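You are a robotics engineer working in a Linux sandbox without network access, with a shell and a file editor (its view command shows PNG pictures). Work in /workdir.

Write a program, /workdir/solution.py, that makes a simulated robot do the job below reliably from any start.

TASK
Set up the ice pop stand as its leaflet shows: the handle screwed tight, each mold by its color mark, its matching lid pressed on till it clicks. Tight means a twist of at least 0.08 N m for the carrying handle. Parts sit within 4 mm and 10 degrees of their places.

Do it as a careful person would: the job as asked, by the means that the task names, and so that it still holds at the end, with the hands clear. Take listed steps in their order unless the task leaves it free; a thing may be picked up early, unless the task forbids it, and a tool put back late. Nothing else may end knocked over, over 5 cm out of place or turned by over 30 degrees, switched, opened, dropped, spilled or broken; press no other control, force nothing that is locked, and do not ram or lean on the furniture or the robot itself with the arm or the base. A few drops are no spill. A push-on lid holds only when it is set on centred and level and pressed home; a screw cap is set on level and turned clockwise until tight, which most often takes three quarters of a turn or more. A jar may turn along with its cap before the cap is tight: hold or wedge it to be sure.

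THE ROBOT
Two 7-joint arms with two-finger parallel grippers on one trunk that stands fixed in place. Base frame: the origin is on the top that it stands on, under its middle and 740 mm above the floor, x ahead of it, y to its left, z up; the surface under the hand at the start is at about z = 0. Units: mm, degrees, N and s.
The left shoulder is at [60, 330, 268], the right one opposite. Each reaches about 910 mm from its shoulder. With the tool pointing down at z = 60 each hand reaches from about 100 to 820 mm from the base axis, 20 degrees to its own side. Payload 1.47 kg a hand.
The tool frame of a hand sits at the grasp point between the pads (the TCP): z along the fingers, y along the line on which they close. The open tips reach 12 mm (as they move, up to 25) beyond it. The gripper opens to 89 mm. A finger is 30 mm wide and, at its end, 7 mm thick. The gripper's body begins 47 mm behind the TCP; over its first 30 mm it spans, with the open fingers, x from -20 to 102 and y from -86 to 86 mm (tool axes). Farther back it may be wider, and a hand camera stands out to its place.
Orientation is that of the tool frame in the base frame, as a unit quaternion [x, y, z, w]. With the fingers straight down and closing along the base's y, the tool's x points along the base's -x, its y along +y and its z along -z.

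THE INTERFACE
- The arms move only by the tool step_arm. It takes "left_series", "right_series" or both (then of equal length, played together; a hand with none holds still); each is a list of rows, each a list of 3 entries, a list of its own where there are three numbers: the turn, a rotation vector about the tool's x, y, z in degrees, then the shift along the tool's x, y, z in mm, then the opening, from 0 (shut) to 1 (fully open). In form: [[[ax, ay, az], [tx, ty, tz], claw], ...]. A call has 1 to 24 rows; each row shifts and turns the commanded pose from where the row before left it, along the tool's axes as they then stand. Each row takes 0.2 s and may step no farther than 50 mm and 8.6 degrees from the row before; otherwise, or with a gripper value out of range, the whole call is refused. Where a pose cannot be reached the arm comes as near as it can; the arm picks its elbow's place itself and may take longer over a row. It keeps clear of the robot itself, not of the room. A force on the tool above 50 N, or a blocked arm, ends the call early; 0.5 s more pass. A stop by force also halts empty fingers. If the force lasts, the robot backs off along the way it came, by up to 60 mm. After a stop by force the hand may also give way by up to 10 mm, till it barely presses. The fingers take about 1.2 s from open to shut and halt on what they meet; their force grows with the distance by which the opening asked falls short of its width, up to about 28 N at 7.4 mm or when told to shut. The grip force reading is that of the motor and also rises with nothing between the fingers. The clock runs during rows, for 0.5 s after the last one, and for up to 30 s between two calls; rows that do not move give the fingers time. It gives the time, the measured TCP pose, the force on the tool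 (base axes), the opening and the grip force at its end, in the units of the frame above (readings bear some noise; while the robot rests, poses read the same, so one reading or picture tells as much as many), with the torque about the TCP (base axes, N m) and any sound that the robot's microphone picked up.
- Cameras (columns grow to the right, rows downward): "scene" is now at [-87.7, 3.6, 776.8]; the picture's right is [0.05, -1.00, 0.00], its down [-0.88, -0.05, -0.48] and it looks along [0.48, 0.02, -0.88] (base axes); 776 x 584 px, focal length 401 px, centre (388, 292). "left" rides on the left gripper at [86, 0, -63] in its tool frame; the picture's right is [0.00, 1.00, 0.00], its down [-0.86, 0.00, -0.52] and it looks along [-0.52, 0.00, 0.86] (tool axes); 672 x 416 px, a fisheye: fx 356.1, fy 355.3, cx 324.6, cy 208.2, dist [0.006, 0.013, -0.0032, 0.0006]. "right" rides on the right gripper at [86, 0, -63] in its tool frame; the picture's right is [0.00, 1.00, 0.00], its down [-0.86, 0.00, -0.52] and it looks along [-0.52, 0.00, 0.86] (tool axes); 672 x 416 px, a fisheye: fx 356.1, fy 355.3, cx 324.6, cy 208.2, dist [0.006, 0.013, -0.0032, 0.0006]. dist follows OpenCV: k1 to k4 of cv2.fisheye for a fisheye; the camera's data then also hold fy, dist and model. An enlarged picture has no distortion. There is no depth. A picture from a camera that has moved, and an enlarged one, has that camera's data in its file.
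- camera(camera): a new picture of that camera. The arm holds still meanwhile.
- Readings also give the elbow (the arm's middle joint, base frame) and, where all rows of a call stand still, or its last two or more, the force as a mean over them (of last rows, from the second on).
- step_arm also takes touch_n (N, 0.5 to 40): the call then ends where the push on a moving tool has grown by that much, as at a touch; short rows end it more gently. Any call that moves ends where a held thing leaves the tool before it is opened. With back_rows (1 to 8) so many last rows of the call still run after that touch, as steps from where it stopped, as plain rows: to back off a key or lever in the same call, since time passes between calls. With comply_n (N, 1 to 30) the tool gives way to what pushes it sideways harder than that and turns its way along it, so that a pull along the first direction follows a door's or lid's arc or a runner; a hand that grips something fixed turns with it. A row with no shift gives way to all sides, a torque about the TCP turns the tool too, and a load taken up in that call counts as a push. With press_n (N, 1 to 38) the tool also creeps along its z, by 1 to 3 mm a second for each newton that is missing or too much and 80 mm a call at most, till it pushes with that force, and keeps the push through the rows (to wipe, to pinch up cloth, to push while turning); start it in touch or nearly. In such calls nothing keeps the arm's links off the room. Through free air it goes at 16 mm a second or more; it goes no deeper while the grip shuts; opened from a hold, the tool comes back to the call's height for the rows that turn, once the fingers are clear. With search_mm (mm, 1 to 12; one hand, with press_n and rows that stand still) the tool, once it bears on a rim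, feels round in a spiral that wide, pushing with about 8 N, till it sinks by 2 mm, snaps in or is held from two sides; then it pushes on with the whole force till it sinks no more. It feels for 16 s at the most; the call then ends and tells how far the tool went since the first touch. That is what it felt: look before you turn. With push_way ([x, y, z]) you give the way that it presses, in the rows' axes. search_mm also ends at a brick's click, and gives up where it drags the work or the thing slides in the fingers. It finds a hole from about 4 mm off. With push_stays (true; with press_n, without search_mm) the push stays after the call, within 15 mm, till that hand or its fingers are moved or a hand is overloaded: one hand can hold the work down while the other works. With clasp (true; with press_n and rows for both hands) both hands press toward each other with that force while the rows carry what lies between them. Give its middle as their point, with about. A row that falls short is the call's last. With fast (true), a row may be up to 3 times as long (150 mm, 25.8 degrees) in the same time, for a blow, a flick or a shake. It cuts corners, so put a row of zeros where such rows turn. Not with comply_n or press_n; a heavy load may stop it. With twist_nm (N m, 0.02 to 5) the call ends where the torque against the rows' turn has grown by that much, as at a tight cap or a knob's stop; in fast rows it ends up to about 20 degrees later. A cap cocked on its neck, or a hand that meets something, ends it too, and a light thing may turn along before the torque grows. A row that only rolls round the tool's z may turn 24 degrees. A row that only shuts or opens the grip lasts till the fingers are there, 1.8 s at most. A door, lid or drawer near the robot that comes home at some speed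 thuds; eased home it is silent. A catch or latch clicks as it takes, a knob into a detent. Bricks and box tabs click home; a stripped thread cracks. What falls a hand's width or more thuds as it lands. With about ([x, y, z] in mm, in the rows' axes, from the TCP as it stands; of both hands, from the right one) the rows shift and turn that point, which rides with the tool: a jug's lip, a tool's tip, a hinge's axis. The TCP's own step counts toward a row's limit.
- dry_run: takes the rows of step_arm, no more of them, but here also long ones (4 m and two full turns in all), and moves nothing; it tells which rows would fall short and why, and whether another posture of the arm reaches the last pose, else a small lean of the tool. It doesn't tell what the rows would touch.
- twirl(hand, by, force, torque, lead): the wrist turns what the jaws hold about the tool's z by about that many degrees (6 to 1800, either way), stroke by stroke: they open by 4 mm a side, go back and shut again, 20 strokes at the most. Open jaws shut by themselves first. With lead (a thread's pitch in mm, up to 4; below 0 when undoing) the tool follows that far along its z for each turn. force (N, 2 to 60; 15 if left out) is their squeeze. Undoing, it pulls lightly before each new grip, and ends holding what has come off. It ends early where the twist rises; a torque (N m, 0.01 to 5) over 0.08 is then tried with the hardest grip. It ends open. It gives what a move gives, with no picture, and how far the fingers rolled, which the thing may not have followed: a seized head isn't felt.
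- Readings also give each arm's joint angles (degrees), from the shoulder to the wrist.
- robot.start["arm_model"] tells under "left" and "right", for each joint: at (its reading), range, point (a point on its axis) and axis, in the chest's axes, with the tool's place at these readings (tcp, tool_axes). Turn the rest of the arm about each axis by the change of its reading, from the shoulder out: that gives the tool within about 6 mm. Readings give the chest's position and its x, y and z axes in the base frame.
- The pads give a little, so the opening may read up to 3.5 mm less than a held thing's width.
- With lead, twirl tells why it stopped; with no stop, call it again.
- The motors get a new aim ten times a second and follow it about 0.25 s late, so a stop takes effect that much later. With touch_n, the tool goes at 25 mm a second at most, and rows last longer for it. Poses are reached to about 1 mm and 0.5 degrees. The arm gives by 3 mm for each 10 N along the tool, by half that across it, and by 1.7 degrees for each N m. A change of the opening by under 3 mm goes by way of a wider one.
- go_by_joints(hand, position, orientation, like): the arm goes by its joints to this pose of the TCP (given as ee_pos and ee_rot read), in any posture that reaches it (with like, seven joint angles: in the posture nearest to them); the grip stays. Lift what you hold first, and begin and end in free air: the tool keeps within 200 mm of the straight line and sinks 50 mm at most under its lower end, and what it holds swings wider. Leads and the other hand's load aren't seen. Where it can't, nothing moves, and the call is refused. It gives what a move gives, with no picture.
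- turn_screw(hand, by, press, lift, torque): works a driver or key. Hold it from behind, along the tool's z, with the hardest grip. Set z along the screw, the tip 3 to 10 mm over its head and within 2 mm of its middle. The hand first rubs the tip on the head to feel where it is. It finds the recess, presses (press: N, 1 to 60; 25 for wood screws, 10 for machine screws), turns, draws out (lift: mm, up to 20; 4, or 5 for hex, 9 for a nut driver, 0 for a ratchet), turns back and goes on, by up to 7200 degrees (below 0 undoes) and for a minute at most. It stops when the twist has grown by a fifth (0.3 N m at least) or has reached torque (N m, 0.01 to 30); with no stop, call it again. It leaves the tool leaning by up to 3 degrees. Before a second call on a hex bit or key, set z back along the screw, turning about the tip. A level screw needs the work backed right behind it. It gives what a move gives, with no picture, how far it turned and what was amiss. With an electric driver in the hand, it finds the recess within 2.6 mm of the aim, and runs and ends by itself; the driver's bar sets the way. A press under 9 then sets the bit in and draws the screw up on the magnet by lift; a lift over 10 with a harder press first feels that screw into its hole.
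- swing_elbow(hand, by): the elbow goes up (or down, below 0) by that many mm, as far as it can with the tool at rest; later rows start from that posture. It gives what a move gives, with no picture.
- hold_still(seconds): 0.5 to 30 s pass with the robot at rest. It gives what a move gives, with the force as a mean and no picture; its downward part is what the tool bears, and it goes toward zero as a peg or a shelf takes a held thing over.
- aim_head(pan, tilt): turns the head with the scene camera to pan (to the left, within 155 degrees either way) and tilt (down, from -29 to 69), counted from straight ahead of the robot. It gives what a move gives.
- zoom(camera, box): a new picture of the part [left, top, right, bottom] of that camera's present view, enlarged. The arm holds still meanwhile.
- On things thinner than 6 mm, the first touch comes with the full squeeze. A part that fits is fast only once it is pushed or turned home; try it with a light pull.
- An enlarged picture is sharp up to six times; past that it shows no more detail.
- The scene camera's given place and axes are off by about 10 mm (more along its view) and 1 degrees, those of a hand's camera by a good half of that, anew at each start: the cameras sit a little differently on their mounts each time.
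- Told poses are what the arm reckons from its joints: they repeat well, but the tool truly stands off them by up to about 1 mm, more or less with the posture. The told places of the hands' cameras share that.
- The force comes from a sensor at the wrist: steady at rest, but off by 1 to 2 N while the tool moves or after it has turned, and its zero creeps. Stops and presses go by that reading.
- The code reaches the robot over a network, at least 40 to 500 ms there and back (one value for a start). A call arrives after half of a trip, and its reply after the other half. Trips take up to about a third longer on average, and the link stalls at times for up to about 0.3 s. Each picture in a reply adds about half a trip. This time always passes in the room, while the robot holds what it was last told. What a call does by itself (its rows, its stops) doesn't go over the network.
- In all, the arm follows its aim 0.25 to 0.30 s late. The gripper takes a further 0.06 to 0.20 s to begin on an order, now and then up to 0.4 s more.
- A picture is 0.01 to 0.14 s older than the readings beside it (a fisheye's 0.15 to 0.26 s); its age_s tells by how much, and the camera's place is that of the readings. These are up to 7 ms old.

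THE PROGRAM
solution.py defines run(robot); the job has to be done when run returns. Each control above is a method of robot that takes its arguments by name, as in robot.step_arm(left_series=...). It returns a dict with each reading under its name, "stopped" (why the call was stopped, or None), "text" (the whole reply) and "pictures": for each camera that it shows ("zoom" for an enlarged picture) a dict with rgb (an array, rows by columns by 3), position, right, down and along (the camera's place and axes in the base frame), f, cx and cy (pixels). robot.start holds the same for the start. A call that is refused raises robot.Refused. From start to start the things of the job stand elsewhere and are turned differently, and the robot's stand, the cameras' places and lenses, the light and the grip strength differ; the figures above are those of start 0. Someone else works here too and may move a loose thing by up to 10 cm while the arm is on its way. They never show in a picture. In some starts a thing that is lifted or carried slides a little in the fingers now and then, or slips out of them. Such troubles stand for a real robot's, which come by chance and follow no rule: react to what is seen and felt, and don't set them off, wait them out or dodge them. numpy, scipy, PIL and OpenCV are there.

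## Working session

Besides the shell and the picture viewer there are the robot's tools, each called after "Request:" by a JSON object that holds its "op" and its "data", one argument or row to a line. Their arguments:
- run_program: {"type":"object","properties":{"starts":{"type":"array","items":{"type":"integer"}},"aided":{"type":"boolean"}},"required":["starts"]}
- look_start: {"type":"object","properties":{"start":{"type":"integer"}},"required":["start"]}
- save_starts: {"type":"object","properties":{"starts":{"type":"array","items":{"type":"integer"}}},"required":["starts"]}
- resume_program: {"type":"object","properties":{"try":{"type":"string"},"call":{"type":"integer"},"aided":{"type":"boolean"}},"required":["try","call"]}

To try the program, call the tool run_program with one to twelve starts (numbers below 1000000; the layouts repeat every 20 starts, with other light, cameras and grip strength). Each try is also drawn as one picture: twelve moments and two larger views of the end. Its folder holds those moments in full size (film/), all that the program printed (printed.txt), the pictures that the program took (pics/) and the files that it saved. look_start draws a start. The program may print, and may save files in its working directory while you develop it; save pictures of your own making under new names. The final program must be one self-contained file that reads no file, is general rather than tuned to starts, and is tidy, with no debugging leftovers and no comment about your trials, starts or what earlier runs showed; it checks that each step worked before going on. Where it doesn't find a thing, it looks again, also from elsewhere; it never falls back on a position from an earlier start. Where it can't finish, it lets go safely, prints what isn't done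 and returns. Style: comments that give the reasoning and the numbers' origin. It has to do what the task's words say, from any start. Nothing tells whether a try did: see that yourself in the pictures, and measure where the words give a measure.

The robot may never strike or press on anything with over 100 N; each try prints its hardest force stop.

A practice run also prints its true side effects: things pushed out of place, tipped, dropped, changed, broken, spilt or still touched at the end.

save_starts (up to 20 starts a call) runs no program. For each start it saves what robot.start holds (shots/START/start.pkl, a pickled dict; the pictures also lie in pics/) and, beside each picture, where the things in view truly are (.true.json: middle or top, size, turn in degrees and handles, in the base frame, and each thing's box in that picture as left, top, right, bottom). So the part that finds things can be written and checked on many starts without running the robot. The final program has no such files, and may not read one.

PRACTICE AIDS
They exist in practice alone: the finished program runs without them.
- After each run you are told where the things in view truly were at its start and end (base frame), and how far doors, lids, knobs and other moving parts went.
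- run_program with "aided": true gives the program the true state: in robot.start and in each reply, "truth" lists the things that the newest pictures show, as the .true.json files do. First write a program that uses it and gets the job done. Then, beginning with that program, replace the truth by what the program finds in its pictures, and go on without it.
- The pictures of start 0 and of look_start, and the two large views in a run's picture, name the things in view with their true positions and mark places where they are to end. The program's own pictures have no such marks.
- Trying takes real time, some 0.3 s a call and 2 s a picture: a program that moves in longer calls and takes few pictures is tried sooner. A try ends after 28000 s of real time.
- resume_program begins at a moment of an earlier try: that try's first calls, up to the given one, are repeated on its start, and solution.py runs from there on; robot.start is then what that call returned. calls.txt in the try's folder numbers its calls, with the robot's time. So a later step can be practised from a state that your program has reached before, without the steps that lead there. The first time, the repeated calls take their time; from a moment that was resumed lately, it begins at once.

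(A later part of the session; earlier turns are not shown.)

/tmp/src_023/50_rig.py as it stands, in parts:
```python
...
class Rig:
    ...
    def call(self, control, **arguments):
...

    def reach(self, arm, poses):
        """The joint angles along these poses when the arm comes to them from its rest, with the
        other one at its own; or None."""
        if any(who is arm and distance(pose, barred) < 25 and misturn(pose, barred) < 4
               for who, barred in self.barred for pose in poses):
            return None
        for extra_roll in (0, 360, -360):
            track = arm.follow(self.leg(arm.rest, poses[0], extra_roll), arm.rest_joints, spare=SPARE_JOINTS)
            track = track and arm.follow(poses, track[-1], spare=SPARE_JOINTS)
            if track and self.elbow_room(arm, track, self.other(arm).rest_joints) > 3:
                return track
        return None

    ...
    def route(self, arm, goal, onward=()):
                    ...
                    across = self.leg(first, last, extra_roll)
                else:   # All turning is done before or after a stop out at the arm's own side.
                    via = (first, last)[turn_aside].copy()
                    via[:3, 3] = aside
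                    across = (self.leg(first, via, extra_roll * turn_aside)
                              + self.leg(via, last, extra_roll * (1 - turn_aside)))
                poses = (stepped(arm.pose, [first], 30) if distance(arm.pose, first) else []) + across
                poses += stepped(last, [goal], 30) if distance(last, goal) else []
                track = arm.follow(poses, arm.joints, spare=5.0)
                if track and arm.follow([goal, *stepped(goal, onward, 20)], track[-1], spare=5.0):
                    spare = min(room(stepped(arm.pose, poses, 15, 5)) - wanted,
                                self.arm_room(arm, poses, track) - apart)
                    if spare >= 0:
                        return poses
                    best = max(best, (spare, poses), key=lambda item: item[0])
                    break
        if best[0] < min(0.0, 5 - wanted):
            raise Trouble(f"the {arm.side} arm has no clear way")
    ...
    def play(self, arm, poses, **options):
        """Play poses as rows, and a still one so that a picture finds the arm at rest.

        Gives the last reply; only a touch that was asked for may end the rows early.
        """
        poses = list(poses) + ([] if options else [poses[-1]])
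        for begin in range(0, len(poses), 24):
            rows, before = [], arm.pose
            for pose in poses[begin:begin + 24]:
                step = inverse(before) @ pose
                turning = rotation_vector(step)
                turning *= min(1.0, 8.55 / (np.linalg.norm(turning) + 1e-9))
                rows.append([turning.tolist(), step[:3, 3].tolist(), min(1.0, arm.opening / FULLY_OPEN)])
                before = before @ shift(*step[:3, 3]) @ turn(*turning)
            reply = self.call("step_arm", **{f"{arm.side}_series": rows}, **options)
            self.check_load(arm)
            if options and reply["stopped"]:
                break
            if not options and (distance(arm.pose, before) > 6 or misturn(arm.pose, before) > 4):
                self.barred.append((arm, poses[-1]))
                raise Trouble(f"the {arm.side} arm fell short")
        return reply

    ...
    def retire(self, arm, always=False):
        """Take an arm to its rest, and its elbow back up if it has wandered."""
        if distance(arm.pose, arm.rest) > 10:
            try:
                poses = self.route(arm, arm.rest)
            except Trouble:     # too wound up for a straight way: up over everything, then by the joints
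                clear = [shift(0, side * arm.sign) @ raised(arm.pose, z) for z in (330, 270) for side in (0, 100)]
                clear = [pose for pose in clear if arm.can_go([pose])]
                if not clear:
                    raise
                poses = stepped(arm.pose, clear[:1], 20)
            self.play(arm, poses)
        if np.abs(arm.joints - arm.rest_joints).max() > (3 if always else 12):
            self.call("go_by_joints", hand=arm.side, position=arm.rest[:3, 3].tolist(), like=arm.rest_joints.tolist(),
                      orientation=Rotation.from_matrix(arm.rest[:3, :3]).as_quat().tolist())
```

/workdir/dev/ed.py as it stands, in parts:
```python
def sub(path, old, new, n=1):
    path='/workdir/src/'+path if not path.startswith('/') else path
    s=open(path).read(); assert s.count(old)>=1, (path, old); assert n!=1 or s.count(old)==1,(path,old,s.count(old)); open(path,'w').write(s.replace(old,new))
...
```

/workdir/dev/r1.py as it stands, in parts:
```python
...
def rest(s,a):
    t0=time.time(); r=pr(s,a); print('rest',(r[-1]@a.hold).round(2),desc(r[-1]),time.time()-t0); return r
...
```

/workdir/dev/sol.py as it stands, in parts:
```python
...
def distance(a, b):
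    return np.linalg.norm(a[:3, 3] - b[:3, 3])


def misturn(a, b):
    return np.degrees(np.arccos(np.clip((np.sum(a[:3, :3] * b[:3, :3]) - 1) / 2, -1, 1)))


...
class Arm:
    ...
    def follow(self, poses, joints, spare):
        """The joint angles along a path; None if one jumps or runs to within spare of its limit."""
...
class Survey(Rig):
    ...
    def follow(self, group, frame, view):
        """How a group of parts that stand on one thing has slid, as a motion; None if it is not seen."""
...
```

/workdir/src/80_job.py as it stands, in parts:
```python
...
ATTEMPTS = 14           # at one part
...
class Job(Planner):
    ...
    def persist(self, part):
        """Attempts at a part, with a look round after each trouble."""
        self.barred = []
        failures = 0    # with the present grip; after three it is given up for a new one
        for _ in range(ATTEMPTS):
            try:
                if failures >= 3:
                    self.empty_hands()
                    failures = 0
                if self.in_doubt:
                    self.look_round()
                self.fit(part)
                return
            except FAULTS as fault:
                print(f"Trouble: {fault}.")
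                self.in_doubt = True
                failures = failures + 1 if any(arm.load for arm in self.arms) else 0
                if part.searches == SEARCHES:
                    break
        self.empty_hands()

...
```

Request:
{"op": "run_program", "data": {
  "starts": [7],
  "aided": true
}}

```text
start 7: the program ran to its end; ended at 18 s after 26 calls; force stops 0; side effects: none; picture: runs/026_start7/film.png
truly, at the start (base frame, mm): pop stand middle [200.0, 103.0, 25.0], turned -98.0 degrees; pop mold middle [218.0, 302.0, 21.0], turned -89.0 degrees; pop mold middle [343.0, 305.0, 21.0], turned -89.0 degrees; pop mold middle [276.0, 389.0, 21.0], turned -89.0 degrees; pop mold middle [391.0, 392.0, 21.0], turned -89.0 degrees; pop mold middle [236.0, -70.0, 21.0], turned -90.0 degrees; pop mold middle [321.0, -156.0, 21.0], turned -90.0 degrees; stick lid middle [360.0, 183.0, 71.0], turned -90.0 degrees; stick lid middle [360.0, 107.0, 71.0], turned -90.0 degrees; stick lid middle [360.0, 31.0, 71.0], turned -90.0 degrees; stick lid middle [428.0, 183.0, 71.0], turned -90.0 degrees; stick lid middle [428.0, 107.0, 71.0], turned -90.0 degrees; stick lid middle [428.0, 31.0, 71.0], turned -90.0 degrees; carrying handle middle [380.0, -125.0, 82.0], turned -93.0 degrees; handle board middle [324.0, -113.0, 16.0], turned -90.0 degrees; lid rack middle [399.0, 107.0, 40.0], turned -90.0 degrees
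truly, at the end (base frame, mm): pop stand middle [200.0, 103.0, 25.0], turned -98.0 degrees; pop mold middle [218.0, 302.0, 21.0], turned -89.0 degrees; pop mold middle [343.0, 305.0, 21.0], turned -89.0 degrees; pop mold middle [276.0, 389.0, 21.0], turned -89.0 degrees; pop mold middle [391.0, 392.0, 21.0], turned -89.0 degrees; pop mold middle [236.0, -70.0, 21.0], turned -90.0 degrees; pop mold middle [321.0, -156.0, 21.0], turned -90.0 degrees; stick lid middle [360.0, 183.0, 71.0], turned -90.0 degrees; stick lid middle [360.0, 107.0, 71.0], turned -90.0 degrees; stick lid middle [360.0, 31.0, 71.0], turned -90.0 degrees; stick lid middle [428.0, 183.0, 71.0], turned -90.0 degrees; stick lid middle [428.0, 107.0, 71.0], turned -90.0 degrees; stick lid middle [428.0, 31.0, 71.0], turned -90.0 degrees; carrying handle middle [380.0, -125.0, 82.0], turned -93.0 degrees; mold board middle [305.0, 347.0, 16.0], turned -89.0 degrees; purple t-shirt middle [268.0, -645.0, 29.0], its own corners (two of the hem, then the upper outer ends) [[288.0, -596.0, 2.0], [283.0, -662.0, 1.0], [286.0, -728.0, 1.0], [230.0, -579.0, 1.0]], the middle of its top edge [257.0, -697.0, 24.0], 20% lying open
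[array([ 28., -31., -33., 125., -16.,  82., -44.]), array([ 29., -32., -34., 125., -17.,  82., -43.])]
rest 15 100 y 234 7 ('7', 'the arm would meet the other arm') mine x theirs  [[190, 190, 325], [125, 124, 274], [114, 114, 274]]
rest 15 200 y 186 7 ('7', 'the arm would meet the other arm') mine x theirs  [[279, 265, 316], [224, 199, 248], [188, 184, 248]]
rest 15 300 y 249 7 ('7', 'the arm would meet the other arm') mine x theirs  [[315, 246, 233], [285, 189, 158], [231, 177, 158]]
rest 8 100 y 237 7 ('7', "the arm would meet the robot's body") mine x theirs  [[198, 198, 325], [144, 144, 272], [130, 130, 272]]
rest 8 200 y 195 7 ('7', 'the arm would meet the other arm') mine x theirs  [[282, 269, 311], [235, 212, 242], [195, 191, 242]]
rest 8 300 y 260 7 every row is in reach mine x theirs  [[319, 253, 226], [296, 206, 151], [239, 189, 151]]
rest 3 100 y 242 7 ('7', "the arm would meet the robot's body") mine x theirs  [[201, 201, 322], [157, 157, 271], [140, 140, 271]]
rest 3 200 y 209 7 ('7', 'the arm would meet the other arm') mine x theirs  [[279, 265, 300], [239, 217, 234], [197, 193, 234]]
rest 3 300 y 260 7 every row is in reach mine x theirs  [[326, 265, 230], [306, 224, 155], [248, 201, 155]]
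[ 51. -42. -46. 124. -29.  88. -31.] [-17. 486. 509.]
far 15 100 y 236 7 ('7', "the arm would meet the robot's body") mine x theirs  [[188, 188, 354], [124, 124, 296], [113, 113, 296]]
far 15 200 y 215 7 ('7', 'the arm would meet the other arm') mine x theirs  [[258, 257, 332], [208, 198, 262], [168, 168, 262]]
far 15 300 y 260 7 every row is in reach mine x theirs  [[310, 278, 274], [283, 224, 198], [227, 196, 198]]
far 8 100 y 239 7 ('7', "the arm would meet the robot's body") mine x theirs  [[196, 196, 354], [143, 143, 293], [129, 129, 293]]
far 8 200 y 219 7 ('7', 'the arm would meet the other arm') mine x theirs  [[265, 264, 330], [222, 214, 258], [180, 180, 258]]
far 8 300 y 260 7 every row is in reach mine x theirs  [[319, 291, 274], [296, 244, 198], [239, 213, 198]]
far 3 100 y 239 7 ('7', 'the arm would meet the other arm') mine x theirs  [[203, 203, 355], [159, 159, 294], [142, 142, 294]]
far 3 200 y 225 7 ('7', 'the arm would meet the other arm') mine x theirs  [[268, 267, 324], [231, 224, 253], [187, 187, 253]]
far 3 300 y 260 7 every row is in reach mine x theirs  [[326, 301, 274], [306, 259, 198], [248, 224, 198]]
```

```bash
cd /workdir/dev; cat > /tmp/e4.py <<'EOF'
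from ed import *
sub('50_rig.py','''    def reach(self, arm, poses):
''','''    def is_barred(self, arm, poses):
        """Whether some poses come near one at which the arm fell short, and which it has since left."""
        bars = [bar for who, bar in self.barred if who is arm and distance(arm.pose, bar) > 40]
        return any(distance(pose, bar) < 35 and misturn(pose, bar) < 4 for bar in bars for pose in poses)

    def reach(self, arm, poses):
''')
sub('50_rig.py','''        if any(who is arm and distance(pose, barred) < 25 and misturn(pose, barred) < 4
               for who, barred in self.barred for pose in poses):
            return None
''','''        if self.is_barred(arm, poses):
            return None
''')
sub('50_rig.py','''                track = arm.follow(poses, arm.joints, spare=5.0)
                if track and arm.follow([goal''','''                track = not self.is_barred(arm, poses[:-1]) and arm.follow(poses, arm.joints, spare=5.0)
                if track and arm.follow([goal''')
sub('50_rig.py','self.barred.append((arm, poses[-1]))','self.barred.append((arm, arm.pose))')
sub('50_rig.py','''            self.call("go_by_joints", hand=arm.side, position=arm.rest[:3, 3].tolist(), like=arm.rest_joints.tolist(),
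                      orientation=Rotation.from_matrix(arm.rest[:3, :3]).as_quat().tolist())
''','''            try:
                self.call("go_by_joints", hand=arm.side, like=arm.rest_joints.tolist(),
                          position=arm.rest[:3, 3].tolist(),
                          orientation=Rotation.from_matrix(arm.rest[:3, :3]).as_quat().tolist())
            except Trouble:     # if the hand is there, the elbow can wait till the other arm has gone
                if distance(arm.pose, arm.rest) > 10:
                    raise
''')
sub('50_rig.py','''        """Take an arm to its rest, and its elbow back up if it has wandered."""''','''        """Take an arm to its rest, and its elbow back if it has wandered."""''')
sub('80_job.py','''        self.barred = []
        failures = 0    # with the present grip; after three it is given up for a new one
        for _ in range(ATTEMPTS):
            try:
''','''        failures = 0    # with the present grip; after three it is given up for a new one
        for attempt in range(ATTEMPTS):
            if attempt % (ATTEMPTS // 2) == 0:  # in another posture, an arm may get where it fell short before
                self.barred = []
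            try:
''')
EOF
PYTHONPATH=. python3 /tmp/e4.py; bash build.sh dev/spy.py dev/full.py; python3 fake.py 7 7,0,0,-5,30 15,0,0,0,-60 5,0,0,-10,60 2>&1 | tail; bash seg.sh 025_start160 0 75 | grep -v "^ fit" | head -50
```

```text
Trouble: there is no room to take the black mold.
Trouble: there is no room to take the black mold.
Trouble: there is no room to take the black mold.
Trouble: there is no room to take the black mold.
Trouble: there is no room to take the black mold.
Trouble: there is no room to take the black mold.
Trouble: there is no room to take the black mold.
15 [0. 0.] [ 203. -117.] FAIL 296s sim, 280s cpu near 268 j4 168 dry 7 noroute 0 jumps 0 hz [20, 20, 20] leans [15, 15, 15, 12, 12, 12]
Trouble: the purple mold had to be moved into the open first.
5 [0. 0.] [193.  53.] ok 578s sim, 20s cpu near 174 j4 170 dry 15 noroute 0 jumps 0 hz [20, 20, 20, 15, 20, 20] leans [15, 15, 15, 8, 15, 15]
 calibrate [-23.4 4.8 1.4] [0.25, 0.81, -0.06] [230.2 2.5 37.1] h-4.4 slack 7.3
Trouble: the stand moved while it was looked at.
 calibrate [-9.1 3.1 2.6] [0.27, 0.05, -0.1] [169. 11.1 37.1] h-5.4 slack 0.3
 calibrate [ 5.3 6.2 -5.5] [-0.26, 0.59, -0.42] [169.1 10.6 37.2] h-5.3 slack 0.7
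 calibrate [1.7 0.5 3. ] [0.03, -0.27, 0.1] [169.1 10.6 37.1] h-5.3 slack 0.0
[47 t99] fetch handle
 [48 t99] dry every row is in reach
[48 t99] pick handle right end 
[56 t143] hold_stand left 
 [61 t155] step_arm left [182.4 98.9 63.5] F[ 0.2 -0.1 0.4] w0.0 r9 TOUCH 
[64 t163] screw_handle right 
 [72 t172] step_arm right [170.3 11. 186.1] F[-0.1 -0.4 0.1] w31.6 r9 TOUCH 
 [73 t225] twirl right [169.5 11.2 185.5] F[ 0. -0.1 0. ] w47.6 fingers rolled: 720.0 | strokes: 6
 [74 t264] twirl right [169.9 11.7 185.2] F[0.1 0.1 0.1] w47.6 the twist at the wrist rose to the torque asked for fingers rolled: 361.0 | strokes: 5
Trouble: the stand was too near to the robot to work on.
```

```bash
cd /workdir/dev; (timeout 400 python3 fake.py 7 7,0,0,-40,0 2>&1 | uniq -c | tail -8 > /tmp/f1.txt & timeout 400 python3 fake.py 7,0,0,-8,15 15,0,0,-45,-10 2>&1 | uniq -c | tail -8 > /tmp/f2.txt; wait); cat /tmp/f1.txt /tmp/f2.txt
```

```text
      1   no side view of green mold
      1 7 [0. 0.] [200. 103.] ok 564s sim, 19s cpu near 189 j4 171 dry 13 noroute 0 jumps 0 hz [15, 20, 20, 15, 20, 20] leans [15, 15, 15, 8, 15, 3]
      1 Trouble: the stand was too near to the robot to work on.
      1   no side view of green mold
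      1 7 [0. 0.] [200. 103.] ok 586s sim, 19s cpu near 189 j4 170 dry 13 noroute 0 jumps 0 hz [15, 20, 20, 15, 20, 20] leans [15, 15, 15, 8, 15, 3]
      1 Trouble: the stand was too near to the robot to work on.
      1 7 [0. 0.] [230. 104.] ok 593s sim, 23s cpu near 205 j4 169 dry 15 noroute 0 jumps 0 hz [15, 20, 20, 20, 20, 20] leans [15, 15, 15, 15, 15, 3]
      1 Trouble: the stand was too near to the robot to work on.
      1 15 [0. 0.] [189. -41.] ok 555s sim, 19s cpu near 216 j4 171 dry 14 noroute 1 jumps 1 hz [20, 20, 20, 20, 20, 20] leans [15, 15, 15, 15, 15, 8]
```

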